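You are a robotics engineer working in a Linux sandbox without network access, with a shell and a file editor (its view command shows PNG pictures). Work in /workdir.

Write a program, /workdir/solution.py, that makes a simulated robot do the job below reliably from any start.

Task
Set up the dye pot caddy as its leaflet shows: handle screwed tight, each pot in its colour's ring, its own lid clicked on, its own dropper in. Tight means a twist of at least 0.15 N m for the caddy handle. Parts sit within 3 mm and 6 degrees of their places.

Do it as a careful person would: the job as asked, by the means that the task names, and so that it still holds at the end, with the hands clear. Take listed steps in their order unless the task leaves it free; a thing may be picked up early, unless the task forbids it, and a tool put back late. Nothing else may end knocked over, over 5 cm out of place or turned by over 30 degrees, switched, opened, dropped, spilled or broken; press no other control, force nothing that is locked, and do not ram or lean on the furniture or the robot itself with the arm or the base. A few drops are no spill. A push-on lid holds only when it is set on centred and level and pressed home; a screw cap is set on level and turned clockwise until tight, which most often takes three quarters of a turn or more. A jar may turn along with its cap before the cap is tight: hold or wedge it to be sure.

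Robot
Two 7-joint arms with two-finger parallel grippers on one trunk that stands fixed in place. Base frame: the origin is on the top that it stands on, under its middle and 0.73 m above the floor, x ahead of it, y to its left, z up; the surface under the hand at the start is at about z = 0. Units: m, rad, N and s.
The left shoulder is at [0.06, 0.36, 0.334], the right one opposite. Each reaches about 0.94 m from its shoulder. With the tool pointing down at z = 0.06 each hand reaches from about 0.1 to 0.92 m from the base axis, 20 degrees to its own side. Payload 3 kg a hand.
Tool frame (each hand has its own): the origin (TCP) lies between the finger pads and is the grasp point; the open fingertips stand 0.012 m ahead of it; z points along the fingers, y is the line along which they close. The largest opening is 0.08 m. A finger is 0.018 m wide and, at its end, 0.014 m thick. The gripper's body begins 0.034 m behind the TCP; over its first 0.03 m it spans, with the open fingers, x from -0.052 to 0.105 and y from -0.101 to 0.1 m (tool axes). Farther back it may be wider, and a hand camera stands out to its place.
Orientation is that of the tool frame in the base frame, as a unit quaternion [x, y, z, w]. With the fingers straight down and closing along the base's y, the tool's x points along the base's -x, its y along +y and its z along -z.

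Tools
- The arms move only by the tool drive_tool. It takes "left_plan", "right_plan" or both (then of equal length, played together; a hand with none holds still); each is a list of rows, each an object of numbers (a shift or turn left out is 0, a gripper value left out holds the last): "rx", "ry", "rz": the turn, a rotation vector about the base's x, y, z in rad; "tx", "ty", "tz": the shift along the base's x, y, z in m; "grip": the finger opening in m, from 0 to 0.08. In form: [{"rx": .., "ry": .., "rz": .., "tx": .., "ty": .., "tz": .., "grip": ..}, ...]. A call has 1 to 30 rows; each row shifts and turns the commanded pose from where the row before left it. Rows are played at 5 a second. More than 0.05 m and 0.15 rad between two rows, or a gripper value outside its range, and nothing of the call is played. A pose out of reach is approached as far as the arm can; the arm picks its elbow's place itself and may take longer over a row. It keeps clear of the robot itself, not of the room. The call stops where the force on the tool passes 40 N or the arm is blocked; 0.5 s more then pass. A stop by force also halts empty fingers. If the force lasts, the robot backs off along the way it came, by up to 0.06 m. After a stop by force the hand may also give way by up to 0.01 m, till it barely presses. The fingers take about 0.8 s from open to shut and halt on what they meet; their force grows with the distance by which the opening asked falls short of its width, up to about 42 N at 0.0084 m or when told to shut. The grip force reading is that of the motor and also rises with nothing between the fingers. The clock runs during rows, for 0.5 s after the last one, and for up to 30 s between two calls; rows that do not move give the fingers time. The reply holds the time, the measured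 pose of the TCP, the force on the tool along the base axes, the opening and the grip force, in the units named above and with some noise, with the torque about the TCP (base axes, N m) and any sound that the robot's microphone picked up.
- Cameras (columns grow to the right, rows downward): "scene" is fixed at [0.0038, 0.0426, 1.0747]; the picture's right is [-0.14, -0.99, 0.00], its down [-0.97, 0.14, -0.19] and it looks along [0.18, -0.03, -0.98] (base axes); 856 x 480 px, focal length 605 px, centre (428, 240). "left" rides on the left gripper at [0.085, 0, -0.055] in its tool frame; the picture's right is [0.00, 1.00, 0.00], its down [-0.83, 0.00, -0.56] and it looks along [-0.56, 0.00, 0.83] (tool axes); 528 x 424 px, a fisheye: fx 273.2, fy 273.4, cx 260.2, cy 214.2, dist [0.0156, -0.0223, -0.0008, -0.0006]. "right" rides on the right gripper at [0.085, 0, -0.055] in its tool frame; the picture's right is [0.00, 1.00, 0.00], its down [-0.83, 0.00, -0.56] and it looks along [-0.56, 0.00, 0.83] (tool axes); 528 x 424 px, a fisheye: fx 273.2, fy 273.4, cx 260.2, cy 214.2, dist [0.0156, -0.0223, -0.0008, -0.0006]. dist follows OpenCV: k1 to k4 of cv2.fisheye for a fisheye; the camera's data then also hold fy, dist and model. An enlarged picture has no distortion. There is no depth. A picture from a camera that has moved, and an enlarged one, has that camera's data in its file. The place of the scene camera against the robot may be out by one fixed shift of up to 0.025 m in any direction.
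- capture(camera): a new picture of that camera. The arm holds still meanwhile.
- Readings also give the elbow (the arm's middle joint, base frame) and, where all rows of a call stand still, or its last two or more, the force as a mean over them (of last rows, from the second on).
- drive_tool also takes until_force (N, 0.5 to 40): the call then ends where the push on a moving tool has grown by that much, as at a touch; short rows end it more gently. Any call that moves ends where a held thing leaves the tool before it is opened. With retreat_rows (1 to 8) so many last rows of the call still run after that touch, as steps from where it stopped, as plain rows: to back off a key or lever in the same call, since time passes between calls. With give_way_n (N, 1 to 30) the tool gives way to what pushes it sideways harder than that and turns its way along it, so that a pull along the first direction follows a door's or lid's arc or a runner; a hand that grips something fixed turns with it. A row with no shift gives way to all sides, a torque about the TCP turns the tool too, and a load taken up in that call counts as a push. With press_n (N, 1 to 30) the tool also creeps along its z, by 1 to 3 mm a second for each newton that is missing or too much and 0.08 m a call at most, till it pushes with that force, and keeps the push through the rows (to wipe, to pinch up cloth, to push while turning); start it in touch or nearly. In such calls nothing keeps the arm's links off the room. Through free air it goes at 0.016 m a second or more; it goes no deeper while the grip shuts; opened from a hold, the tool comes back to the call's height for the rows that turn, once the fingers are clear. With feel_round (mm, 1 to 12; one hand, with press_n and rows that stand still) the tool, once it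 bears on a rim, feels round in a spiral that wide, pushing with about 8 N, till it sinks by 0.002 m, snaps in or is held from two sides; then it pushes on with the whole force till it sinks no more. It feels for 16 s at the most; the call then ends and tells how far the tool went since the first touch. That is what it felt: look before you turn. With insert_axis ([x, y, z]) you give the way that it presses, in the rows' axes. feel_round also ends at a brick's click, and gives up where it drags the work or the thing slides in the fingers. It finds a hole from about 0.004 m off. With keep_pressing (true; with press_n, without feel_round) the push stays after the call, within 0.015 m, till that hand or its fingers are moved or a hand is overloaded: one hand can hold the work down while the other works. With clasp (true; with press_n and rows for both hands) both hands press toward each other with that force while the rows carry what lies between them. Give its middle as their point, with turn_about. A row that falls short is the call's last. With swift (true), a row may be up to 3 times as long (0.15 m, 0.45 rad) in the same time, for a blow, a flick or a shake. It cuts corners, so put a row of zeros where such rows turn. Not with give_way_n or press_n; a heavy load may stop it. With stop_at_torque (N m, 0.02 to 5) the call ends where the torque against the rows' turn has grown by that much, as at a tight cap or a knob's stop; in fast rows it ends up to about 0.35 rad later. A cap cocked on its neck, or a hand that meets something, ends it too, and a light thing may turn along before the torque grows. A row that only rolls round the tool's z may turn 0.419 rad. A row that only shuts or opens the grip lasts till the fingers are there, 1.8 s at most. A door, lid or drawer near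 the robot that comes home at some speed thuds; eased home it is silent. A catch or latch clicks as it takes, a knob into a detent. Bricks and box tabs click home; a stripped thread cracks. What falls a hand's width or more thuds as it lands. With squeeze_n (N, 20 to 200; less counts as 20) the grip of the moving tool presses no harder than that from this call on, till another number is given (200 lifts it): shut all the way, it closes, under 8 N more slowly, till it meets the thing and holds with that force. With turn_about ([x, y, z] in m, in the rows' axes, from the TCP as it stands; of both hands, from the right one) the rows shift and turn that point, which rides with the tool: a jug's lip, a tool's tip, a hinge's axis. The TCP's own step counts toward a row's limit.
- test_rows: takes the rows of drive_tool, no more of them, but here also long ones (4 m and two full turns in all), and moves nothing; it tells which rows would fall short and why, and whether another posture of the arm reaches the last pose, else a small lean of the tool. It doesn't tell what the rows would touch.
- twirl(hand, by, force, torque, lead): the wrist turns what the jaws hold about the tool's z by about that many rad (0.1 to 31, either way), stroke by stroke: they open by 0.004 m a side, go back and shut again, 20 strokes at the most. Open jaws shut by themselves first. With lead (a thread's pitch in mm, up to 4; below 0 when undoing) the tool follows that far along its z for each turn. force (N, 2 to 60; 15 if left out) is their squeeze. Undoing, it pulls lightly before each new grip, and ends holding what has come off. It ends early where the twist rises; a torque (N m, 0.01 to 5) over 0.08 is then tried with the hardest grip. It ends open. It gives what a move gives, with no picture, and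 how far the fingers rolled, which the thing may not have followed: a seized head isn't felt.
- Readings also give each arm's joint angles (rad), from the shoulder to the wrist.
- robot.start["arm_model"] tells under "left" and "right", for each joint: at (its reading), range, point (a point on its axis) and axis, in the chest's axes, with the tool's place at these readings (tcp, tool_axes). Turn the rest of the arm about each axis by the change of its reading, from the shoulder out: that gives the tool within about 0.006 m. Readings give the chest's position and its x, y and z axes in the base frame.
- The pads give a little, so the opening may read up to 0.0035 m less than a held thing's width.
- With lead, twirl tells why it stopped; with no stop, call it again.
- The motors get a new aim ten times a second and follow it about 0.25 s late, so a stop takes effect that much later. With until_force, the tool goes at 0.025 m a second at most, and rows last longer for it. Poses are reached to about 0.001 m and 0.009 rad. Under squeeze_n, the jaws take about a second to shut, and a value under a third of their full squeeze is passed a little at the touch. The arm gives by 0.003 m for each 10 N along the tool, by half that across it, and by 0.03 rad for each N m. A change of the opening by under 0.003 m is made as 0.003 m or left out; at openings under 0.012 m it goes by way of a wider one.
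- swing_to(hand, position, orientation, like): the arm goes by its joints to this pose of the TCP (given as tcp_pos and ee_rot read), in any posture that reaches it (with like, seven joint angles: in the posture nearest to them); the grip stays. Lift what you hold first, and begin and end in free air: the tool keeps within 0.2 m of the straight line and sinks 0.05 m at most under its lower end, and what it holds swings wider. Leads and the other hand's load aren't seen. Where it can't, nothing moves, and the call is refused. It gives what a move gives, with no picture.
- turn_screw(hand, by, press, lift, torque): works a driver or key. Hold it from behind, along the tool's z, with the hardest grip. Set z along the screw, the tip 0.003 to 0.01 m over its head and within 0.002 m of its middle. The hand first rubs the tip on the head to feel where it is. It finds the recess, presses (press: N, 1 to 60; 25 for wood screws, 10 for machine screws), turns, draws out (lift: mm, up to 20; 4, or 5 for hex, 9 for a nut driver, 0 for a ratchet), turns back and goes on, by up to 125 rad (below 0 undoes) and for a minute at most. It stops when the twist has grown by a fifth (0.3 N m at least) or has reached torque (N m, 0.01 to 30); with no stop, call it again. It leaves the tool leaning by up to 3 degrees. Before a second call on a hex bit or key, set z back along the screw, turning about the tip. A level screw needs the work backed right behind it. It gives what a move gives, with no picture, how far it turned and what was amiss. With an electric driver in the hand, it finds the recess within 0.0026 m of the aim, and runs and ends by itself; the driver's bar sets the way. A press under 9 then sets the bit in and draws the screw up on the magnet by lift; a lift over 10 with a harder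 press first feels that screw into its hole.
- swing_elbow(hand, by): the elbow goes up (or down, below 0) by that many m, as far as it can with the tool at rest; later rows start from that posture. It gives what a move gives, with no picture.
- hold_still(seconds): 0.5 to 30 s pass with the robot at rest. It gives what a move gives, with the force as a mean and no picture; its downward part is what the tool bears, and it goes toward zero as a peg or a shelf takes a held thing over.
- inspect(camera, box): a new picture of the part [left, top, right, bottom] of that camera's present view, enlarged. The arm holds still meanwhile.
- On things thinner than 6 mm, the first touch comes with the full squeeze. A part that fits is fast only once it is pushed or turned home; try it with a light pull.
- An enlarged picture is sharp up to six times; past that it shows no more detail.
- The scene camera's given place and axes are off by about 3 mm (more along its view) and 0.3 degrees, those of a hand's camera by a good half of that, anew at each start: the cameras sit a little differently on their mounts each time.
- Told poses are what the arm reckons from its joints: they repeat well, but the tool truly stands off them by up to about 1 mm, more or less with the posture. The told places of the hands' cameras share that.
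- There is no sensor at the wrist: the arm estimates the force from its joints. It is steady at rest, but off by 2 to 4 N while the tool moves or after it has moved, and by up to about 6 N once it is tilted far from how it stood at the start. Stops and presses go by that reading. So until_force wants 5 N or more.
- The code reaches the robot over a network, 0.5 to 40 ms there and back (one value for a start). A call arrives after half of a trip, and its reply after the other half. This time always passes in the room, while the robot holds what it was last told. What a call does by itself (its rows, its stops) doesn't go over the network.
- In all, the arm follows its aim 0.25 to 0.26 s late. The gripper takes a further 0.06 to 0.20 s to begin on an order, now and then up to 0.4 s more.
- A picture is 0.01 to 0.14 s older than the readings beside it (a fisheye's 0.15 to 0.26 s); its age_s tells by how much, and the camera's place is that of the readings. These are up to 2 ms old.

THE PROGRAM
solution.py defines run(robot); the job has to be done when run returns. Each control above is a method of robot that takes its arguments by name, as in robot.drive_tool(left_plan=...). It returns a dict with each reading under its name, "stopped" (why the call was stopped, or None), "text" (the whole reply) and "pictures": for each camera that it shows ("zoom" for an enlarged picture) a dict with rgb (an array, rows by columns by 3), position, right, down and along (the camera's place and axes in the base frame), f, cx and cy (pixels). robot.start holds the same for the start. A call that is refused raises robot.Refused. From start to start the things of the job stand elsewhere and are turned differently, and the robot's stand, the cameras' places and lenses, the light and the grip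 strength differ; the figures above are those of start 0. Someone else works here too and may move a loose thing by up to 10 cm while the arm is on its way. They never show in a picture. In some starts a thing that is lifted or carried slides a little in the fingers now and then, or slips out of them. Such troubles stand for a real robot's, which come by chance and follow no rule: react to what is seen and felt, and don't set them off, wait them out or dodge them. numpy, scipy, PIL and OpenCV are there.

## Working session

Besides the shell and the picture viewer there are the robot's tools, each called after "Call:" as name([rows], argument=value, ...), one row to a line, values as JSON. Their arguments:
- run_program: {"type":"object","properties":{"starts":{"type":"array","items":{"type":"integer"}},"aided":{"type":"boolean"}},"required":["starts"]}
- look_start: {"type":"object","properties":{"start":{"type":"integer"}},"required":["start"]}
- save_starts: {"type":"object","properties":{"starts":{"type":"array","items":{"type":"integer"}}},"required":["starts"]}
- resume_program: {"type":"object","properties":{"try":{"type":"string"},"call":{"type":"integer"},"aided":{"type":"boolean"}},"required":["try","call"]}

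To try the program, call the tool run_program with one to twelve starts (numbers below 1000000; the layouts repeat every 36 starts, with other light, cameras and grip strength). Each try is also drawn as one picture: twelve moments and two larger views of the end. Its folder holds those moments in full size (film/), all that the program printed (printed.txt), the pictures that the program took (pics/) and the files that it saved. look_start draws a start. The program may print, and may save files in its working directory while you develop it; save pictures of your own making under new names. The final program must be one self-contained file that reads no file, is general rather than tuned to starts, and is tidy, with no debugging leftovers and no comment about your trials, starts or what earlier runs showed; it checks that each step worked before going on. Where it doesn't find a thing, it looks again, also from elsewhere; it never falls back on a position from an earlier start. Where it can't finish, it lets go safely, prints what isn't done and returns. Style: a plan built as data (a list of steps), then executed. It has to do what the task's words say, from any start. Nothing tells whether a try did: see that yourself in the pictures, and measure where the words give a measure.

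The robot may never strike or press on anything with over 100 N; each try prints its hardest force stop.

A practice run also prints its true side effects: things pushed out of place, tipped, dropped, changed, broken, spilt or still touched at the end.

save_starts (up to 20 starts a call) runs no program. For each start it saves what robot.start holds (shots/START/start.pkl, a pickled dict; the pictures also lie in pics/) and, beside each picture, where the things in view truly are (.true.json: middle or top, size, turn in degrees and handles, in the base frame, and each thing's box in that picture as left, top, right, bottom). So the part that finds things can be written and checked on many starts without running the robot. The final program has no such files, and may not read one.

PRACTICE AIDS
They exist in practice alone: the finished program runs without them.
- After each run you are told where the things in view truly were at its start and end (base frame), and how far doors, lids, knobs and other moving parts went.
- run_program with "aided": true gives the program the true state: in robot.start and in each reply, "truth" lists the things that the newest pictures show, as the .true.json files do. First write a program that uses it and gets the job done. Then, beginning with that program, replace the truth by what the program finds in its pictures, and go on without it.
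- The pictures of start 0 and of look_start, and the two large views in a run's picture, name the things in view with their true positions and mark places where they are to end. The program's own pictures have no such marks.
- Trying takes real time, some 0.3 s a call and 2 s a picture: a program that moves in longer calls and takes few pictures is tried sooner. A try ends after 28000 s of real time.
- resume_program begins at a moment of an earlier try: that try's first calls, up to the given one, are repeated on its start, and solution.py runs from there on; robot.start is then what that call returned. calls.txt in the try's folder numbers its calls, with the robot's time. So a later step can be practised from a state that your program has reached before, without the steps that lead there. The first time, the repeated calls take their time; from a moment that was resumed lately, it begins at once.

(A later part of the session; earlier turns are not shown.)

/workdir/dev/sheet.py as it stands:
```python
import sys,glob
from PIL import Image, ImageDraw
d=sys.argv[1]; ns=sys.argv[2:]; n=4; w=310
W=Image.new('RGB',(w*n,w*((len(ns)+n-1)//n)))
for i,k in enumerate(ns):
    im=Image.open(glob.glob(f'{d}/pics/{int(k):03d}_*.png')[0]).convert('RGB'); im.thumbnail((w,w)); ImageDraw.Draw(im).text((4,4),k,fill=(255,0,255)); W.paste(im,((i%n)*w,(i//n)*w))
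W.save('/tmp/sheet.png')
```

```bash
cd /workdir && python dev/sheet.py runs/045_start414 466 469 474 478 && cat dev/parts/70_job.py | sed -n 1,330p
```

```text
# ----------------------------------------------------------------------------------------- the job

def circles_of(model, pose):
    return np.concatenate([placed(pose @ offset, surface(profile)[2][:, ::6]).reshape(-1, 3)
                           for _, profile, offset in model])


def other_than(hand):
    return HANDS[1 - HANDS.index(hand)]


@dataclass
class Hold:
    """A part between the fingers."""
    part: Part
    grasp: Grasp
    pose: np.ndarray        # in the tool's frame
    origin: list            # where it may be put back


class Job:
    """The skills that the steps of the plan are made of."""

    def __init__(self, robot):
        self.arms, self.world = Arms(robot), World()
        self.hand = HANDS[0]                # the hand at work; the other one is parked
        self.hold = None                    # what that hand holds
        self.opening = .08                  # the finger gap at which it lets go
        self.way_out = None                 # the pose to which it has to go back before it can swing
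        self.failed = []                    # stances from which it did not go on well
        self.daring = 0.                    # how much closer than usual the hand may come to things
        self.fresh = False                  # nothing has been touched since the last survey
        self.turned = 0.                    # how far the handle has been screwed

    @property
    def tool(self):
        return self.arms.tool(self.hand)

    # Getting about

    def room(self, hand, gap, but=(), hold=None, parked=True):
        other = PARKED if parked else self.arms.joints(other_than(hand))
        load = load_balls(hold.part, hold.pose) if hold else np.zeros((0, 4))
        return Room(hand, self.world.solids(but), other, gap, load, self.daring)

    def travel(self, hand, goal):
        """Swing an arm to a posture, round everything that is known."""
        arms, refused = self.arms, []
        room = self.room(hand, arms.gap(hand), hold=self.hold if hand == self.hand else None, parked=False)
        for _ in range(4):
            if alike(hand, arms.joints(hand), goal):
                return
            for joints in route(room, arms.joints(hand), goal, refused):
                try:
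                    arms.swing(hand, joints)
                except Blocked:
                    refused.append(np.r_[arms.joints(hand), joints])
                finally:
                    self.check_hold()
                if np.abs(arms.joints(hand) - joints).max() > .2:
                    break
            else:
                return
        raise Blocked('the arm does not take the posture asked for')

    def use(self, hand):
        self.travel(other_than(hand), PARKED)
        self.hand = hand

    def untried(self, options):
        return [one for one in options if not any(map(one.is_like, self.failed))]

    def take_stance(self, options):
        """Go to the look-out of the best stance that the robot can carry through, if there is one."""
        def cost(stance):
            return stance.cost + .1 * length((stance.joints - self.arms.joints(stance.hand)) * [1, 1, 1, 1, 1, 1, .5])

        for _ in range(4):
            stance = min(self.untried(options), key=cost, default=None)
            if stance is None:
                break
            self.use(stance.hand)
            if stance.grasp:
                self.opening = stance.grasp.opening
                self.arms.grip(self.hand, self.opening)
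            try:
                self.travel(self.hand, stance.joints)
                self.arms.check_path(self.hand, stance.path)
                return stance
            except Blocked:
                self.failed.append(stance)
        return None

    def check_hold(self):
        if self.hold and self.arms.gap(self.hand) < self.hold.grasp.width / 2:
            part, self.hold = self.hold.part, None
            part.astray = True
            raise Trouble(f'the {part} slipped out of the fingers')

    def glide(self, goal, within=.003):
        try:
            self.arms.glide(self.hand, goal, within)
        finally:
            self.check_hold()

    def back_out(self):
        if self.way_out is not None:
            goal, self.way_out = self.way_out, None
            self.glide(goal, .005)

    # Looking

    def raise_hands(self):
        """From wherever they start, bring the open hands up over everything."""
        for hand in HANDS:
            tool = self.arms.tool(hand)
            self.arms.glide(hand, shifted(tool, UP * max(.38 - tool[2, 3], 0)), .01)
            self.arms.glide(hand, shifted(self.arms.tool(hand), [min(.5 - tool[0, 3], 0), 0, 0]), .01)

    def look_from(self, hand, tool, of=None):
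        """A picture from this pose of a tool, if the arm can get there."""
        found = postures(hand, tool)
        found = found[self.room(hand, .08).of_arm(found) > .02] if len(found) else found
        if len(found):
            with suppress(Blocked):
                self.use(hand)
                self.arms.grip(hand, .08)
                self.travel(hand, found[np.argmin(strain(found))])
                return self.arms.picture(hand, of)
        return None

    def look_round(self, views):
        hands = self.hand, other_than(self.hand)
        return list(filter(None, (self.look_from(hand, mirrored(hand, tool_pose(point, yaw * DEG, tilt * DEG)))
                                  for hand in hands for point, yaw, tilt in views)))

    def look_closely(self, point):
        """Enlarged pictures of a point from four sides, as far as the arms reach."""
        box, pictures = point + list(itertools.product((-.06, .06), (-.06, .06), (-.03, .03))), []
        for yaws in YAWS[::4].reshape(4, 3):
            tools = [tool_pose([*point[:2] - .07 * about_z(yaw)[:2, 0], .22], yaw, 0) for yaw in yaws]
            tries = (self.look_from(hand, tool, box) for hand in (self.hand, other_than(self.hand)) for tool in tools)
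            pictures += itertools.islice(filter(None, tries), 1)
        return pictures

    def hunt(self, part, pictures):
        """Find a part that does not rest in one of the usual ways."""
        found = [(FAINT, None)]
        for point in self.world.whereabouts(pictures, part):
            close = self.look_closely(point)
            if len(close) > 1:
                found.append(self.world.trace(pictures, close, part, point))
            if found[-1][0] > SURE:
                break
        _, pose = max(found, key=lambda one: one[0])
        if pose is None:
            part.astray = part.pose is None
        else:
            self.world.settle(part, pose)

    def survey(self, thorough=False):
        """Look over the whole table with both hands and find everything, from more places where that is needed."""
        world, pictures = self.world, self.look_round(VIEWS)
        if thorough or world.read(pictures):
            pictures += self.look_round(MORE_VIEWS)
            world.read(pictures)
        if world.caddy is None or world.leaflet is None:
            raise Trouble('the caddy or its leaflet is not in sight')
        world.read_others(pictures)
        for part in world.parts:
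            if not part.home and (part.astray or part.pose is None):
                self.hunt(part, pictures)
                world.read_others(pictures)
        self.fresh = True

    def check_surroundings(self):
        """Make sure that nothing has been put under the hand since the last survey."""
        if self.fresh:
            return
        picture, known = self.arms.picture(self.hand), self.world.known() + self.world.others
        colours = [colour for colour in COLOURS if not self.hold or colour != self.hold.part.colour]
        rows, columns = np.nonzero(strange_pixels(picture, accounted_for(picture, known), colours)[::3, ::3])
        ends = picture.on_level(3 * np.c_[columns, rows], .01)
        rays = np.linspace(picture.eye, ends[length((ends - picture.tool[:3, 3])[:, :2]) < .16], 50)
        if (distance_to(known, rays).min(0) > .008).sum() > 28:
            raise Trouble('something has been moved')

    def close_up(self, model, pose):
        """An enlarged picture of a model; the held part and the handle on the caddy count as in the way."""
        picture, handle = self.arms.picture(self.hand, circles_of(model, pose)), self.world.handle
        if self.hold:
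            picture.hide(self.hold.part.whole_model, picture.tool @ self.hold.pose)
        if handle.home:
            picture.hide(handle.model, self.world.place_of(handle))
        return picture

    def look_at(self, part, either_way=False):
        """Measure a loose part from close by. Gives how far it is from where it was thought to be."""
        pose, picture = part.pose, self.arms.picture(self.hand, circles_of(part.model, part.pose))
        guesses = [pose]
        if part.lying and either_way:
            guesses.append(pose_of(2 * part.middle(pose) * [1, 1, 0], about_z(np.pi)) @ pose)
        spread = [.006, .006, .0003, 0, 0, .1 if part.lying else 0]
        fits = [fit([picture], part.model, guess, spread, CLOSE_REACHES, part.middle(guess)) for guess in guesses]
        scores = [agreement(picture, part.model, one, .0009) for one in fits]
        if max(scores) < .4:
            raise Trouble(f'the {part} is not where it was')
        part.pose = fits[np.argmax(scores)]
        return length(placed(part.pose - pose, UP * part.spec.grip))

    def look_in_hand(self):
        """Measure how the held part sits between the fingers; it may have slid down or swung there."""
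        def fitted(slide, swing):
            spread = [.001, .0003, .001, .004, .04 if part.spec.tube or swing else .012, 0]
            guess = shifted(tool @ pose_of(0, about_y(swing)) @ self.hold.pose, -UP * slide)
            pose = fit([picture], model, guess, np.kron(np.eye(2), tool[:3, :3]) * spread, CLOSE_REACHES[1:],
                       tool[:3, 3])
            return agreement(picture, model, pose, .0005) - .05 * bool(slide) - .12 * bool(swing), pose

        part, model, tool = self.hold.part, self.hold.part.whole_model, self.tool
        held = tool @ self.hold.pose
        picture = self.arms.picture(self.hand, np.r_[circles_of(model, held), circles_of(model, held) - .012 * UP])
        found = [fitted(slide, 0) for slide in SLIDES]
        if max(score for score, _ in found) < .65:
            found += [fitted(slide, swing) for slide in SLIDES[:6:2] for swing in SWINGS]
        score, pose = max(found, key=lambda one: one[0])
        moved = length(placed(pose - held, [[0, 0, 0], UP * part.spec.height])).max()
        if score > .4 and (part.spec.tube or moved > .002):     # a smaller change is within the error of this look
            self.hold.pose = np.linalg.inv(tool) @ pose

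    def look_at_caddy(self, colours=COLOURS):
        """Measure the caddy from close by, by these rings and what is in them."""
        world, model = self.world, self.world.caddy_model(colours)
        picture = self.close_up(model, world.caddy)
        caddy = fit([picture], model, world.caddy, [.006, .006, .0003, 0, 0, .05 * (len(colours) > 1)], CLOSE_REACHES)
        if agreement(picture, model, caddy, .0009) < .4:
            raise Trouble('the caddy is not where it was')
        world.caddy = caddy
        return picture

    def look_at_place(self, part):
        """Measure the place where a part is to go; a pot has some play in its ring."""
        picture = self.look_at_caddy(COLOURS if part.kind == 'handle' else [part.colour])
        place = self.world.place_of(part)
        for below in self.world.under(part)[-1:]:
            top = fit([picture], below.model, self.world.place_of(below), [.001, .001, .0003, 0, 0, 0], (.002, .001))
            place[:2, 3] = top[:2, 3]
        return place

    def check_home(self, part):
        """Make sure by sight that a part has stayed in its ring or on its pot."""
        picture = self.close_up(self.world.caddy_model([part.colour]), self.world.caddy)
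        if self.world.sighting([picture], part) < -.05:
            part.home, part.astray = False, True
            raise Trouble(f'the {part} has not stayed in its place')

    # Choosing how

    def picking(self, part, hand, grasp):
        paths, up = [], UP if part.lying else part.pose[:3, 2]
        for tool in grasp.tools:
            if abs(tool[:3, 1] @ up) < .01:
                paths.append(path_to(tool, APPROACH * up))
            if tool[:3, 2] @ up > -.99 and (part.lying or not part.spec.tube):
                paths.append(path_to(tool, -APPROACH * tool[:3, 2]))
        paths, solids = np.reshape(paths, (-1, 5, 4, 4)), self.world.solids([part])
        if not part.spec.tube:
            balls = load_balls(part, part.pose)
            ways = paths[:, :-1, None, :3, 3] - paths[:, -1:, None, :3, 3]
            paths = paths[(distance_to(solids, balls[:, :3] + ways) - balls[:, 3]).min((1, 2))
                          > min((distance_to(solids, balls[:, :3]) - balls[:, 3]).min() - .001, TIGHT)]
        rooms = self.room(hand, grasp.opening, [part]), self.room(hand, grasp.opening)
        return self.untried(stances(*rooms, paths))

    def placing(self, hand, hold, place):
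        part = hold.part
        rooms = (self.room(hand, hold.grasp.opening, [part] + self.world.under(part)),
                 self.room(hand, hold.grasp.width, [part], hold))
        with_view, without = placing_paths(part, hold.pose, place)
        return (self.untried(stances(*rooms, with_view, True))
                or [replace(one, cost=one.cost + 1) for one in self.untried(stances(*rooms, without, True))])

    def free_spots(self, part, avoid=None):
        """Places on the table, in front of the leaflet, to stand a part on for a while; the roomiest first."""
        middle = np.array([.38, self.world.leaflet[1, 3], .01])
        points = middle + [(x, y, 0) for x in np.arange(-.22, .18, .02) for y in np.arange(-.40, .41, .02)]
        points = points if avoid is None else points[length(points - avoid) > .2]
        room = distance_to(self.world.solids([part]), points)
        spots = []
        for point in points[np.argsort(.15 * length((points - middle) * [1, .5, 0]) - np.minimum(room, .11))]:
            if len(spots) < 12 and all(length(point[:2] - spot[:2, 3]) > .07 for spot in spots):
                spots.append(pose_of(point * [1, 1, 0]))
        return spots

    def onward(self, part, poses, places, steepest):
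        """The first few of these poses on the table from which a part could go on to one of the places."""
        before, found, solids = (part.pose, part.astray), [], self.world.solids([part])
        for part.pose, part.astray in zip(poses, itertools.repeat(False)):
            balls = load_balls(part, part.pose)
            if ((distance_to(solids, balls[:, :3]) - balls[:, 3]).min() > .02
                    and self.ways_to(part, places, steepest, enough=1)):
                found.append(part.pose)
                if len(found) == 4:
                    break
        part.pose, part.astray = before
        return found

    def stations(self, part, avoid=None):
        """Where a part can be put next, with the steepest grasp for that: home, stood on a free spot, laid on one."""
        def laid(spots):
            return [spot @ pose_of(0, about_z(yaw)) @ part.on_its_side() for spot in spots for yaw in YAWS[::6]]

        home, spots = ([self.world.place_of(part)], part.spec.steepest), self.free_spots(part, avoid)
        yield home
        if part.spec.tube:
            yield self.onward(part, laid(spots), *home), np.pi
        else:
            stood = self.onward(part, spots, *home), 70 * DEG
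            yield stood
            yield laid(spots[:6]) if part.kind == 'lid' else self.onward(part, laid(stood[0]), *stood), np.pi

    def ways_to(self, part, places, steepest, enough=np.inf):
        """Stances for taking a part so that it can then be set on one of these places."""
        found = []
        for grasp, hand in itertools.product(grasps(part), HANDS):
            if not places or len(found) >= enough or grasp.penalty > min([one.cost for one in found], default=np.inf):
                break
            picks = self.picking(part, hand, grasp) if grasp.slant <= steepest else []
            if not picks:
                continue
```

```bash
cd /workdir && cat dev/parts/70_job.py | sed -n 330,600p; cat dev/parts/80_plan.py
```

```text
                continue
            hold = Hold(part, grasp, pinched(picks[0].path[-1], part), [])
            for end in itertools.islice(filter(None, (self.placing(hand, hold, place) for place in places)), 1):
                extra = grasp.penalty + end[0].cost + .3 * (hand != self.hand)
                found += [replace(pick, cost=pick.cost + extra, grasp=grasp) for pick in picks]
        return found

    def moves(self, part):
        """What could be taken next on a part's way home, and where to: the part, or else one that is in its way."""
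        for station in itertools.islice(self.stations(part), 3 if part.lying else 2):
            yield part, *station
        middle = part.middle(part.pose) * [1, 1, 0]
        others = [one for one in self.world.parts if one.kind in ('pot', 'lid') and one is not part and not one.home
                  and one.pose is not None and length(one.pose[:3, 3] - middle) < .18]
        for other in sorted(others, key=lambda one: length(one.pose[:3, 3] - middle) - one.spec.height):
            yield other, *next(itertools.islice(self.stations(other, middle), 1, None))

    def next_move(self, part):
        """The part to take next, the stances for it, and the spots where it is put down unless it goes home."""
        for self.daring in (0., DARING)[part.astray:]:
            for number, (taken, places, steepest) in enumerate(self.moves(part)):
                options = self.ways_to(taken, places, steepest)
                if options:
                    self.daring += .001     # in the fingers it will not sit quite as planned
                    return taken, options, places if number else []
        self.failed.clear()
        raise Blocked(f'the {part} cannot be taken so that it fits its place')

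    # Handling

    def reach(self, part, stance, look):
        """Bring the open fingers from the look-out round a part. Tells whether it lies as was thought."""
        def path():
            moved, point = part.pose @ np.linalg.inv(planned), stance.path[-1, :3, 3]
            return pose_of(placed(moved, point), about_z(heading(moved[:, 0]))) @ pose_of(-point) @ stance.path

        arms, planned = self.arms, part.pose
        if look and self.look_at(part, either_way=True) > .015:
            return False
        self.fresh, self.way_out = False, path()[0]
        self.glide(path()[2], .001)
        for _ in range(2):
            if arms.miss(self.hand, path()[-1]) > .003:
                arms.feel(self.hand, path()[-1], 9)
        if arms.miss(self.hand, path()[-1]) > .003:
            raise Trouble(f'the fingers met something on the way to the {part}')
        if look and self.look_at(part) > .008:
            return False
        self.glide(path()[-1], .0015)
        return True

    def take(self, part, options):
        """Try to pick a part up."""
        stance = self.take_stance(options)
        if stance is None:
            return
        self.check_surroundings()
        self.failed.append(stance)
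        astray, part.astray = part.astray, True     # unless the following goes well
        if self.reach(part, stance, look=not astray):
            pose = pinched(self.tool, part)
            self.arms.grip(self.hand, 0, squeeze_n=part.spec.squeeze)
            if abs(self.arms.gap(self.hand) - stance.grasp.width) > .004:
                raise Trouble(f'the fingers did not close on the {part}')
            self.hold = Hold(part, stance.grasp, pose, [] if astray else [part.pose])
            part.pose = None
        part.astray = False
        self.failed.pop()
        self.back_out()
        if self.hold:
            self.look_in_hand()

    def tool_for(self, place):
        """The tool's pose, turned no more than needed, that sets the held part on a place."""
        now = self.tool @ self.hold.pose
        return pose_of(place[:3, 3], turn_onto(now[:3, 2], place[:3, 2]) @ now[:3, :3]) @ np.linalg.inv(self.hold.pose)

    def height_over(self, place):
        return (self.tool @ self.hold.pose)[2, 3] - place[2, 3]

    def lower(self, place, entry):
        """Bring the held part over a place, then down by feel; entry is how high over it the first touch can be."""
        self.fresh, self.way_out = False, shifted(self.tool_for(place), UP * self.height_over(place))
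        self.glide(self.way_out, .006)
        if self.hold.part.spec.tube:    # its pale tip stands out best just above the colour of the lid
            self.glide(shifted(self.tool_for(place), UP * (entry + .014)))
            self.look_in_hand()
        self.glide(shifted(self.tool_for(place), UP * (entry + .009)), .0008)
        self.arms.feel(self.hand, shifted(self.tool_for(place), UP * -.006), 7)
        self.check_hold()

    def let_go(self):
        """Open the fingers and draw them off the part."""
        self.hold = None
        self.arms.ease(self.hand)
        self.way_out = way_off(self.tool)
        self.arms.grip(self.hand, self.opening)
        self.back_out()

    def put_down(self, places):
        """Set the held part on one of these places on the table."""
        part = self.hold.part
        for place in places:
            if self.take_stance(self.placing(self.hand, self.hold, place)):
                self.check_surroundings()
                self.look_in_hand()
                self.lower(place, BLOCK_TOP if part.spec.tube and not lies(place) else .002)
                if self.height_over(place) > .004:
                    self.arms.feel(self.hand, shifted(self.tool_for(place), UP * -.006), 10)
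                if self.height_over(place) < .012:
                    part.pose, part.astray = place, part.kind == 'lid' and lies(place)
                    return self.let_go()
                self.back_out()
        raise Blocked(f'there is no room to put the {part} down')

    def put_back(self):
        self.fresh = True
        further = (place for places, _ in itertools.islice(self.stations(self.hold.part), 1, None) for place in places)
        self.put_down(itertools.chain(self.hold.origin, further))

    def fetch(self, part):
        """Get a part into a hand that can bring it home, by way of free spots where that is needed."""
        for _ in range(12):
            if part.pose is None:
                raise Trouble(f'the {part} is not in sight')
            taken, options, spots = self.next_move(part)
            self.take(taken, options)
            if self.hold and not spots:
                return
            if self.hold:
                self.put_down(spots)
                self.failed.clear()
                if taken.astray:
                    self.survey()
        raise Blocked(f'the {part} cannot be taken so that it fits its place')

    def seat(self, part, place, feel_round):
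        """Push the held part home and tell whether it is: by its depth, or by the click of a lid."""
        def home():
            self.check_hold()
            if part.kind == 'lid':
                return (any('snap' in sound for sound in self.arms.heard)
                        or self.arms.push(self.hand) > 22 and self.height_over(place) < .001)
            return self.height_over(place) < min(depth / 2, .007)

        depth = part.spec.entry - part.spec.seat
        self.arms.heard.clear()
        self.lower(place, depth)
        if part.spec.tube and self.height_over(place) > depth - .02:
            return False
        pushes = (18, 27) if part.kind == 'lid' else (7,)
        for force in pushes:
            if not home():
                self.arms.press(self.hand, force)
        if feel_round and not part.spec.tube and not home():
            self.arms.press(self.hand, pushes[0], feel_round=4)
        return home()

    def free_turn(self, room, way):
        """How far the wrist can turn the tool, clockwise (way = -1) or back (way = 1)."""
        sign = way if self.hand == 'left' else -way
        joints = self.arms.joints(self.hand) + np.outer(np.arange(.1, 5, .1) * sign, np.eye(7)[6])
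        free = (room.of_arm(joints) > .008) & (joints[:, 6] > LOWEST[6] + .3) & (joints[:, 6] < HIGHEST[6] - .3)
        return .1 * np.cumprod(free).sum()

    def stroke(self, knob, angle, step, twist=TWIST):
        """Grip the knob, press on it and turn it clockwise. Tells whether the twist ended the turn."""
        arms, spec = self.arms, self.world.handle.spec
        self.glide(tool_pose(knob, heading(self.tool[:, 1]) - np.pi / 2, 0), .001)
        arms.grip(self.hand, 0, squeeze_n=spec.squeeze)
        if abs(arms.gap(self.hand) - spec.width) > .004:
            raise Trouble('the fingers did not close on the handle')
        arms.press(self.hand, 12)
        before = self.tool
        stopped = arms.roll(self.hand, -angle, step, press_n=12, stop_at_torque=twist)
        self.turned += (turn_between(self.tool, before)[2] + .5) % (2 * np.pi) - .5
        arms.ease(self.hand)
        return 'torque' in (stopped or '')

    # The steps

    def start(self):
        self.raise_hands()
        self.survey()

    def fit_part(self, part):
        if part.home:
            return
        if not self.hold:
            self.fetch(part)
        for attempt in range(3):
            if not self.take_stance(self.placing(self.hand, self.hold, self.world.place_of(part))):
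                raise Blocked(f'the arm cannot bring the {part} to its place')
            self.check_surroundings()
            self.look_in_hand()
            if self.seat(part, self.look_at_place(part), feel_round=attempt > 0):
                part.home = True
                self.failed.clear()
                self.let_go()
                if part.kind != 'handle':
                    self.check_home(part)
                return
            self.back_out()
        raise Trouble(f'the {part} does not go home')

    def tighten(self):
        """Screw the handle down, stroke by stroke, till the full twist comes at once, again and again."""
        arms, handle = self.arms, self.world.handle
        self.fit_part(handle)
        handle.pose = self.world.place_of(handle)
        grasp = grasps(handle)[0]
        stance = self.take_stance([replace(one, cost=one.cost + .3 * (hand != self.hand), grasp=grasp)
                                   for hand in HANDS for one in self.picking(handle, hand, grasp)])
        if not stance:
            raise Blocked('no arm reaches the handle on the caddy')
        self.look_at_caddy()
        knob = placed(self.world.place_of(handle), UP * (handle.spec.grip - .003))
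        self.way_out = pose_of(knob + UP * APPROACH, stance.path[-1, :3, :3])
        self.glide(shifted(self.way_out, UP * -.04), .001)
        arms.feel(self.hand, shifted(self.way_out, UP * -APPROACH), 9)
        room, stops, cocked = self.room(self.hand, .05, [handle]), 0, 0
        while stops < (2 if self.turned > THREAD else 6):       # the twist is only estimated: early stops count less
            arms.grip(self.hand, .05)
            if not stops or self.free_turn(room, -1) < 1:
                arms.roll(self.hand, self.free_turn(room, 1), .4)
            self.way_out = shifted(self.tool, UP * APPROACH)
            if self.turned > 2 * THREAD:
                handle.home, self.turned = False, 0.
                raise Trouble('the handle turns and turns without getting tight')
            before, left = self.turned, THREAD - 1.2 - self.turned
            angle, step = (1., .06) if stops else (left, .25) if left > .5 else (2.8, .1)
            stopped = self.stroke(knob, min(angle, self.free_turn(room, -1), 4.5), step)
            stops = stopped * (1 + stops * (self.turned < before + .5))
            if stops == 4 and self.turned < THREAD / 2 and cocked < 2:      # cocked on its thread: undo it
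                arms.roll(self.hand, min(self.turned + .5, self.free_turn(room, 1)), .2)
                stops, cocked, self.turned = 0, cocked + 1, 0.
        arms.grip(self.hand, .05)
        arms.roll(self.hand, NIP, .1)
        self.stroke(knob, NIP, .03, 3 * TWIST)      # takes up what the wrist undoes as it springs back from a stop
        arms.grip(self.hand, .05)
        self.way_out = shifted(self.tool, UP * APPROACH)
        self.back_out()
        self.look_at_caddy()

    def withdraw(self):
        """Back out of wherever the hand is, and empty it."""
        if not self.hold:
            self.arms.grip(self.hand, max(self.arms.gap(self.hand), self.opening))
        self.back_out()
        if self.hold:
            self.put_back()

    def recover(self, thorough):
        self.withdraw()
        self.survey(thorough)

    def finish(self):
        self.withdraw()
        for hand in (self.hand, other_than(self.hand)):
            self.travel(hand, PARKED)


# ---------------------------------------------------------------------------------------- the plan

@dataclass(eq=False)
class Step:
    stage: int          # the stages are taken in their order; within one, the order is free
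    words: str
    action: object
    failures: int = 0
    done: bool = False


def plan_for(job):
    """The leaflet's steps."""
    world = job.world
    plan = [Step(0, 'look over the table', job.start),
            Step(1, 'stand the handle on its stud', partial(job.fit_part, world.handle)),
            Step(2, 'screw the handle tight', job.tighten)]
    for stage, kind, words in ((3, 'pot', 'set the {} in its ring'), (4, 'lid', 'click the {} on'),
                               (5, 'dropper', 'put the {} in')):
        plan += [Step(stage, words.format(part), partial(job.fit_part, part))
                 for part in world.parts if part.kind == kind]
    return plan


def execute(job, plan):
    """Take the steps till all are done or one keeps failing. After trouble, everything is looked at anew."""
    upset = False
    while not all(step.done for step in plan):
        step = min((step for step in plan if not step.done), key=lambda step: (step.stage, step.failures // 2))
        if step.failures == ATTEMPTS:
            return
        try:
            if upset and step.stage:
                job.recover(thorough=step.failures > 1)
            step.action()
            step.done, upset = True, False
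        except MISHAPS as trouble:
            print(f'{step.words}: {trouble}')
            step.failures, upset = step.failures + 1, True


def run(robot):
    job = Job(robot)
    plan = plan_for(job)
    execute(job, plan)
    try:
        job.finish()
    except MISHAPS as trouble:
        print('The hands are not parked:', trouble)
    for step in plan:
        if not step.done:
            print('NOT DONE:', step.words)
    if all(step.done for step in plan):
        print('The caddy is set up.')
```

View /tmp/sheet.png

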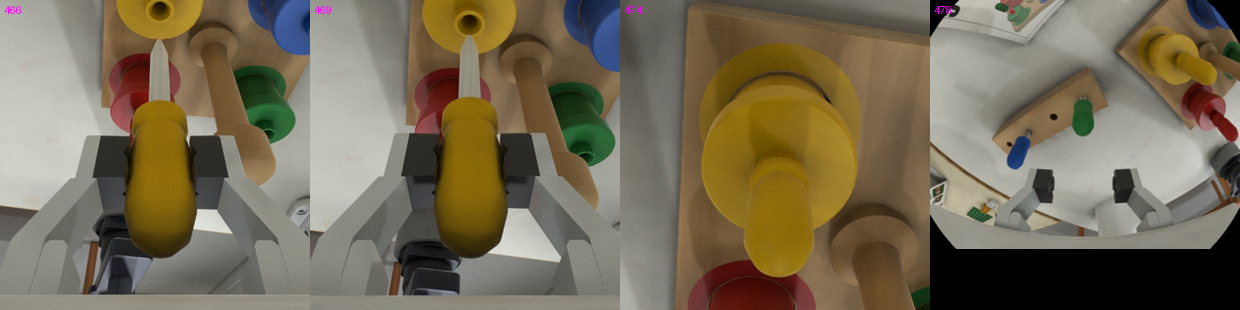

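```bash
cd /workdir && cat dev/parts/10_head.py dev/parts/20_things.py; cat dev/off.py
```

```text
"""Set up the dye pot caddy: handle, pots, lids, droppers.

The hand cameras find every part by fitting its outline to the colours in the pictures. The moves
are planned against a model of the robot and of what stands on the table, and each step is checked
by touch, sound and sight before the next one begins. Units: m, rad, N; poses are 4 x 4 matrices.
"""
import heapq
import itertools
from contextlib import suppress
from dataclasses import dataclass, replace
from functools import lru_cache, partial

import cv2
import numpy as np
from scipy.ndimage import uniform_filter
from scipy.optimize import minimize
from scipy.spatial.transform import Rotation

HANDS = ('left', 'right')
COLOURS = ('red', 'yellow', 'green', 'blue')
UP = np.array([0., 0., 1.])
DEG = np.pi / 180

ATTEMPTS = 9                                    # for each step
TIGHT = .004                                    # least room between the hand and anything else
DARING = .0026                                  # so much of it is given up where there is no other way
APPROACH = .08                                  # length of the straight way to a part
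LOOK_OUT = .195                                 # height of the tool when it looks at a place
TWIST = .3                                      # N m to which the handle is tightened
THREAD = 6 * np.pi                              # how far it turns till then
NIP = .2                                        # the last turn, in which the pads slip on the knob
FAINT, SURE = .65, 1.15                         # weights of the evidence for a fallen part
CLOSE_REACHES = (.012, .006, .003, .0015, .001)
SLIDES = (0, .003, .006, .009, .012, .016, .02, -.004)          # how a held part may have moved in the fingers
SWINGS = np.array([-6, 6, -13, 13, -22, 22]) * DEG
YAWS = np.arange(0, 360, 7.5) * DEG
TILTS = np.array([0, -10, 10, -20, 20, -30, 30, -35, -40, 40, 45, 50]) * DEG
LYING_TILTS = np.array([45, 35, 25, 12, 0, -12, -25]) * DEG
ROLLS = np.array([0, -12, 12, -18, 18, -24, 24, -30, 30]) * DEG
SKEWS = np.array([-20, 20, -40, 40]) * DEG
# Poses of the right tool (point, yaw, tilt) from which the table is surveyed; the left one mirrors them.
VIEWS = (((.40, -.54, .32), 0, 25), ((.48, -.34, .33), 0, 28), ((.44, -.04, .35), 0, 8), ((.30, -.10, .33), 0, 35))
MORE_VIEWS = (((.30, -.08, .29), 90, 20), ((.36, -.24, .29), 180, 10), ((.36, -.40, .29), 90, 15),
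              ((.24, -.62, .30), 90, 25))


class Trouble(Exception):
    """Something did not go as planned; the step may be tried again."""


class Blocked(Trouble):
    """The arm cannot get there this way."""


MISHAPS = (Trouble, ValueError, LookupError, cv2.error)     # a picture that gives no result counts as trouble, too


# ---------------------------------------------------------------------------------------- geometry

def about_y(angle):
    c, s, o = np.cos(angle), np.sin(angle), np.zeros(np.shape(angle))
    return np.stack([c, o, s, o, o + 1, o, -s, o, c], -1).reshape(np.shape(angle) + (3, 3))


def about_z(angle):
    c, s, o = np.cos(angle), np.sin(angle), np.zeros(np.shape(angle))
    return np.stack([c, -s, o, s, c, o, o, o, o + 1], -1).reshape(np.shape(angle) + (3, 3))


def turn_by(vector):
    return Rotation.from_rotvec(vector).as_matrix()


def turn_onto(a, b):
    """The least turn that takes one direction to another."""
    across = np.cross(a, b)
    return turn_by(across * np.arctan2(length(across), a @ b) / (length(across) + 1e-12))


def turn_between(a, b):
    """The rotation vector that takes the orientation of pose a to that of pose b."""
    return Rotation.from_matrix(b[:3, :3] @ a[:3, :3].T).as_rotvec()


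def pose_of(point, axes=np.eye(3)):
    pose = np.eye(4)
    pose[:3, :3], pose[:3, 3] = axes, point
    return pose


def shifted(pose, shift):
    return pose_of(pose[:3, 3] + shift, pose[:3, :3])


def placed(pose, points):
    return np.asarray(points, float) @ pose[:3, :3].T + pose[:3, 3]


def length(vectors):
    return np.linalg.norm(vectors, axis=-1)


def heading(vector):
    return np.arctan2(vector[1], vector[0])


def lean_of(pose):
    return np.arccos(np.clip(pose[2, 2], -1, 1))


def lies(pose):
    return bool(lean_of(pose) > 45 * DEG)


def ramp(values, low, high):
    return np.clip((values - low) / (high - low), 0, 1)


# -------------------------------------------------------------------------------------- the things

@dataclass(frozen=True)
class Kind:
    """A kind of round part. Heights on a part count from its lower end."""
    profile: tuple      # (radius, height) along its coloured outline
    grip: float         # height at which it is taken
    ledge: float        # height under which the fingertips cannot go
    width: float        # finger gap when it is held
    opening: float      # finger gap on the way to it
    squeeze: float
    steepest: float     # greatest angle between the fingers and its axis when it is put home
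    stands: float       # height of its lower end above the table while it waits
    on_side: tuple      # the same, and the rise of its axis, when it is laid down; a lid tips upright from there
    entry: float        # height of its lower end where it meets its place in the caddy
    seat: float         # the same when it is home
    lying_grips: tuple = ()     # further heights at which it can be taken when it lies
    tube: tuple = ()            # profile of a colourless piece under the coloured one

    @property
    def radius(self):
        return max(radius for radius, _ in self.profile)

    @property
    def height(self):
        return self.profile[-1][1]

    def radius_at(self, height):
        return np.interp(height, *np.array(self.tube + self.profile).T[::-1])

    def width_at(self, height):
        return self.width + 2 * (self.radius_at(height) - self.radius_at(self.grip))


KINDS = {
    'handle': Kind(profile=((.021, 0), (.022, .001), (.022, .008), (.0122, .016), (.0105, .030), (.0105, .097),
                            (.013, .104), (.0178, .110), (.0178, .126), (.015, .131), (.009, .134)),
                   grip=.119, ledge=0., width=.0345, opening=.060, squeeze=200, steepest=12 * DEG,
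                   stands=0., on_side=(.022, -2 * DEG), entry=.038, seat=.028, lying_grips=(.08, .05)),
    'pot': Kind(profile=((.0208, 0), (.0226, .004), (.0232, .018), (.0258, .048), (.0261, .052), (.026, .058)),
                grip=.046, ledge=0., width=.0496, opening=.074, squeeze=25, steepest=48 * DEG,
                stands=0., on_side=(.023, 4 * DEG), entry=.024, seat=.008, lying_grips=(.03, .016)),
    'lid': Kind(profile=((.0288, 0), (.0289, .011), (.028, .012), (.009, .012), (.009, .022)),
                grip=.017, ledge=.012, width=.0168, opening=.040, squeeze=30, steepest=22 * DEG,
                stands=0., on_side=(.06, 30 * DEG), entry=.066, seat=.057),
    'dropper': Kind(profile=((.0105, .060), (.0105, .066), (.009, .068), (.0104, .076), (.0104, .0957),
                             (.0078, .1028), (.002, .106)),
                    grip=.085, ledge=0., width=.0205, opening=.040, squeeze=20, steepest=70 * DEG,
                    stands=.005, on_side=(.004, 5 * DEG), entry=.079, seat=.019, lying_grips=(.074, .045, .022),
                    tube=((.0014, 0), (.0045, .014), (.0045, .060))),
}
BOARD_HALF, BOARD_TOP, RING_RADIUS = .098, .024, .036
BLOCK_TOP, BLOCK_RIM = .04, .027
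LID_HOLE = (.005, .022)     # heights of its two ends
RINGS = {'yellow': (.055, .055), 'blue': (.055, -.055), 'green': (-.055, -.055), 'red': (-.055, .055)}


def disc(radius, height=0.):
    return (radius, height - .0002), (radius, height)


def stack(kinds):
    """The profile of a ring with these parts on it."""
    profile = disc(RING_RADIUS, BOARD_TOP)
    for kind in map(KINDS.get, kinds):
        upper = tuple((r, z + kind.seat) for r, z in kind.profile if z + kind.seat > BOARD_TOP)
        profile = tuple(point for point in profile if point[1] <= upper[0][1] + 1e-6) + upper
    return profile


# A model is a list of round pieces: (colour, profile, pose of the piece in the model). The leaflet, a
# tent of card, is known by the four lids in its view from above; its origin is the middle of its front edge.
LEAFLET_HALF, LEAFLET_TOP, LEAFLET_LEAN, LEAFLET_TO_WALL = .21, .265, 27 * DEG, .215
LEAFLET_MARGIN = .125       # so much bare card may lie beside a leaflet's first drawing
LEAFLET = [(colour, disc(.0177), pose_of([height * np.tan(LEAFLET_LEAN), across, height],
                                         about_y(LEAFLET_LEAN - np.pi / 2)))
           for colour, across, height in (('blue', -.1545, .036), ('green', -.096, .036),
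                                          ('yellow', -.1545, .089), ('red', -.096, .089))]


@dataclass(eq=False)
class Part:
    kind: str
    colour: str
    pose: np.ndarray = None     # None while it is held or its place is not known
    home: bool = False          # it is in its place in the caddy
    astray: bool = False        # it may rest in any way, on or against other things

    def __str__(self):
        return self.kind if self.kind == 'handle' else f'{self.colour} {self.kind}'

    @property
    def spec(self):
        return KINDS[self.kind]

    @property
    def model(self):
        return [(self.colour, self.spec.profile, np.eye(4))]

    @property
    def whole_model(self):
        return self.model + ([('pale', self.spec.tube, np.eye(4))] if self.spec.tube else [])

    @property
    def lying(self):
        return lies(self.pose)

    def middle(self, pose):
        """The middle of its coloured piece."""
        return placed(pose, UP * (self.spec.profile[0][1] + self.spec.height) / 2)

    def agree(self, pose, other):
        """Whether two poses put its coloured piece at the same place."""
        ends = np.outer([self.spec.profile[0][1] - .01, self.spec.height + .01], UP)
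        return length(placed(pose - other, ends)).max() < .005

    def rests(self):
        """The ways in which it usually rests, at the origin, each with a weight for how likely it is."""
        yield pose_of(UP * self.spec.stands), 1.
        if self.kind != 'lid':
            yield self.on_its_side(), 1. if self.kind == 'handle' else .6

    def on_its_side(self):
        height, rise = self.spec.on_side
        return pose_of([-self.spec.height / 2, 0, height], about_y(np.pi / 2 - rise))


# offline helpers: load parts as one module + survey pictures
import glob, json, sys, types, cv2, numpy as np
sys.path.insert(0,'/workdir/dev')
from layouts import things
from montage import montage
def load(upto='99'):
    m=types.ModuleType('sol'); sys.modules['sol']=m
    src=''.join(open(f).read() for f in sorted(glob.glob('/workdir/dev/parts/*.py')) if f.split('/')[-1][:2]<=upto)
    open('/tmp/sol_src.py','w').write(src); exec(compile(src,'/tmp/sol_src.py','exec'),m.__dict__); return m
def raw(f):
    d=json.load(open(f[:-4]+'.json')); d['rgb']=cv2.imread(f)[...,::-1].copy(); return d
CAMAX=np.array([[0,1,0],[-.8255,0,-.5644],[-.5644,0,.8255]])
def tool_of(S,d):
    A=np.array([d['right'],d['down'],d['along']]); R=A.T@CAMAX; return S.pose_of(np.array(d['position'])-R@[.085,0,-.055],R)
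def picture(S,f,hand=None,gap=.08,**k):
    hand=hand or ('left' if 'left' in f.split('/')[-1] else 'right'); d=raw(f)
    p=S.Picture(d,S.white_of(raw('/'.join(f.split('/')[:-1])+f'/000_{hand}.png')['rgb']),tool_of(S,d),gap,**k); p.rgb=d['rgb']; return p
SURV=(0,1,3,7,9,10,11,13,15,19,21,29)
def survey(S,s): return [picture(S,f) for f in sorted(glob.glob(f'/workdir/runs/013_start{s}/pics/*.png')) if '000_' not in f]
def draw(S,p,items,scale=1):
    im=cv2.resize(p.rgb[...,::-1].copy(),None,fx=scale,fy=scale,interpolation=cv2.INTER_CUBIC)
    for model,pose in items:
        for c,X,N in S.outline(p,model,pose):
            for u in p.project(X): cv2.circle(im,tuple(np.int32(((u+.5)*scale-.5)*16)),int(16*max(.6,.4*scale)),(255,0,255),-1,cv2.LINE_AA,4)
    return im
def calibrated(S,f,hand=None,gap=.08):
    hand=hand or ('left' if 'left' in f.split('/')[-1] else 'right')
    return picture(S,f,hand,gap,mount=S.mount_of(picture(S,'/'.join(f.split('/')[:-1])+f'/000_{hand}.png')))
def survey(S,s): return [calibrated(S,f) for f in sorted(glob.glob(f'/workdir/runs/013_start{s}/pics/*.png')) if '000_' not in f]
import pickle
class Try:
    """pictures of a try by the call number of log.txt, with the world as it was known then"""
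    def __init__(s,S,R):
        s.S=S; s.R=R=glob.glob(f'/workdir/runs/{R}*')[0]; meta=pickle.load(open(R+'/pics.pkl','rb'))
        files=[f for f in sorted(glob.glob(R+'/pics/*.png'),key=lambda f:int(f.split('/')[-1].split('_')[0])) if '/000_' not in f]
        s.meta={m['n']:dict(m,file=f) for m,f in zip(meta,files)}
        for h in ('left','right'):
            ms=[m for m in s.meta.values() if m['hand']==h]
            if ms and np.abs(ms[0]['eye']).max()<.02:
                d=json.load(open(ms[0]['file'][:-4]+'.json')); mount=S.placed(np.linalg.inv(ms[0]['tool']),d['position'])+ms[0]['eye']
                for m in ms: m['old']=S.placed(np.linalg.inv(m['tool']),json.load(open(m['file'][:-4]+'.json'))['position'])+m['eye']; m['eye']=mount
    def pic(s,n,old=False):
        m=s.meta[n]; d=raw(m['file']); p=s.S.Picture(d,m['white'],m['tool'],m['gap'],m['old' if old else 'eye']); p.rgb=d['rgb']; return p
    def world(s,n):
        m=s.meta[n]; W=s.S.World()
        for p,(pose,home) in zip(W.parts,m['parts']): p.pose,p.home=pose,home
        W.caddy,W.leaflet,W.block,W.others=m['caddy'],m['leaflet'],m['block'],m['others']; return W
```

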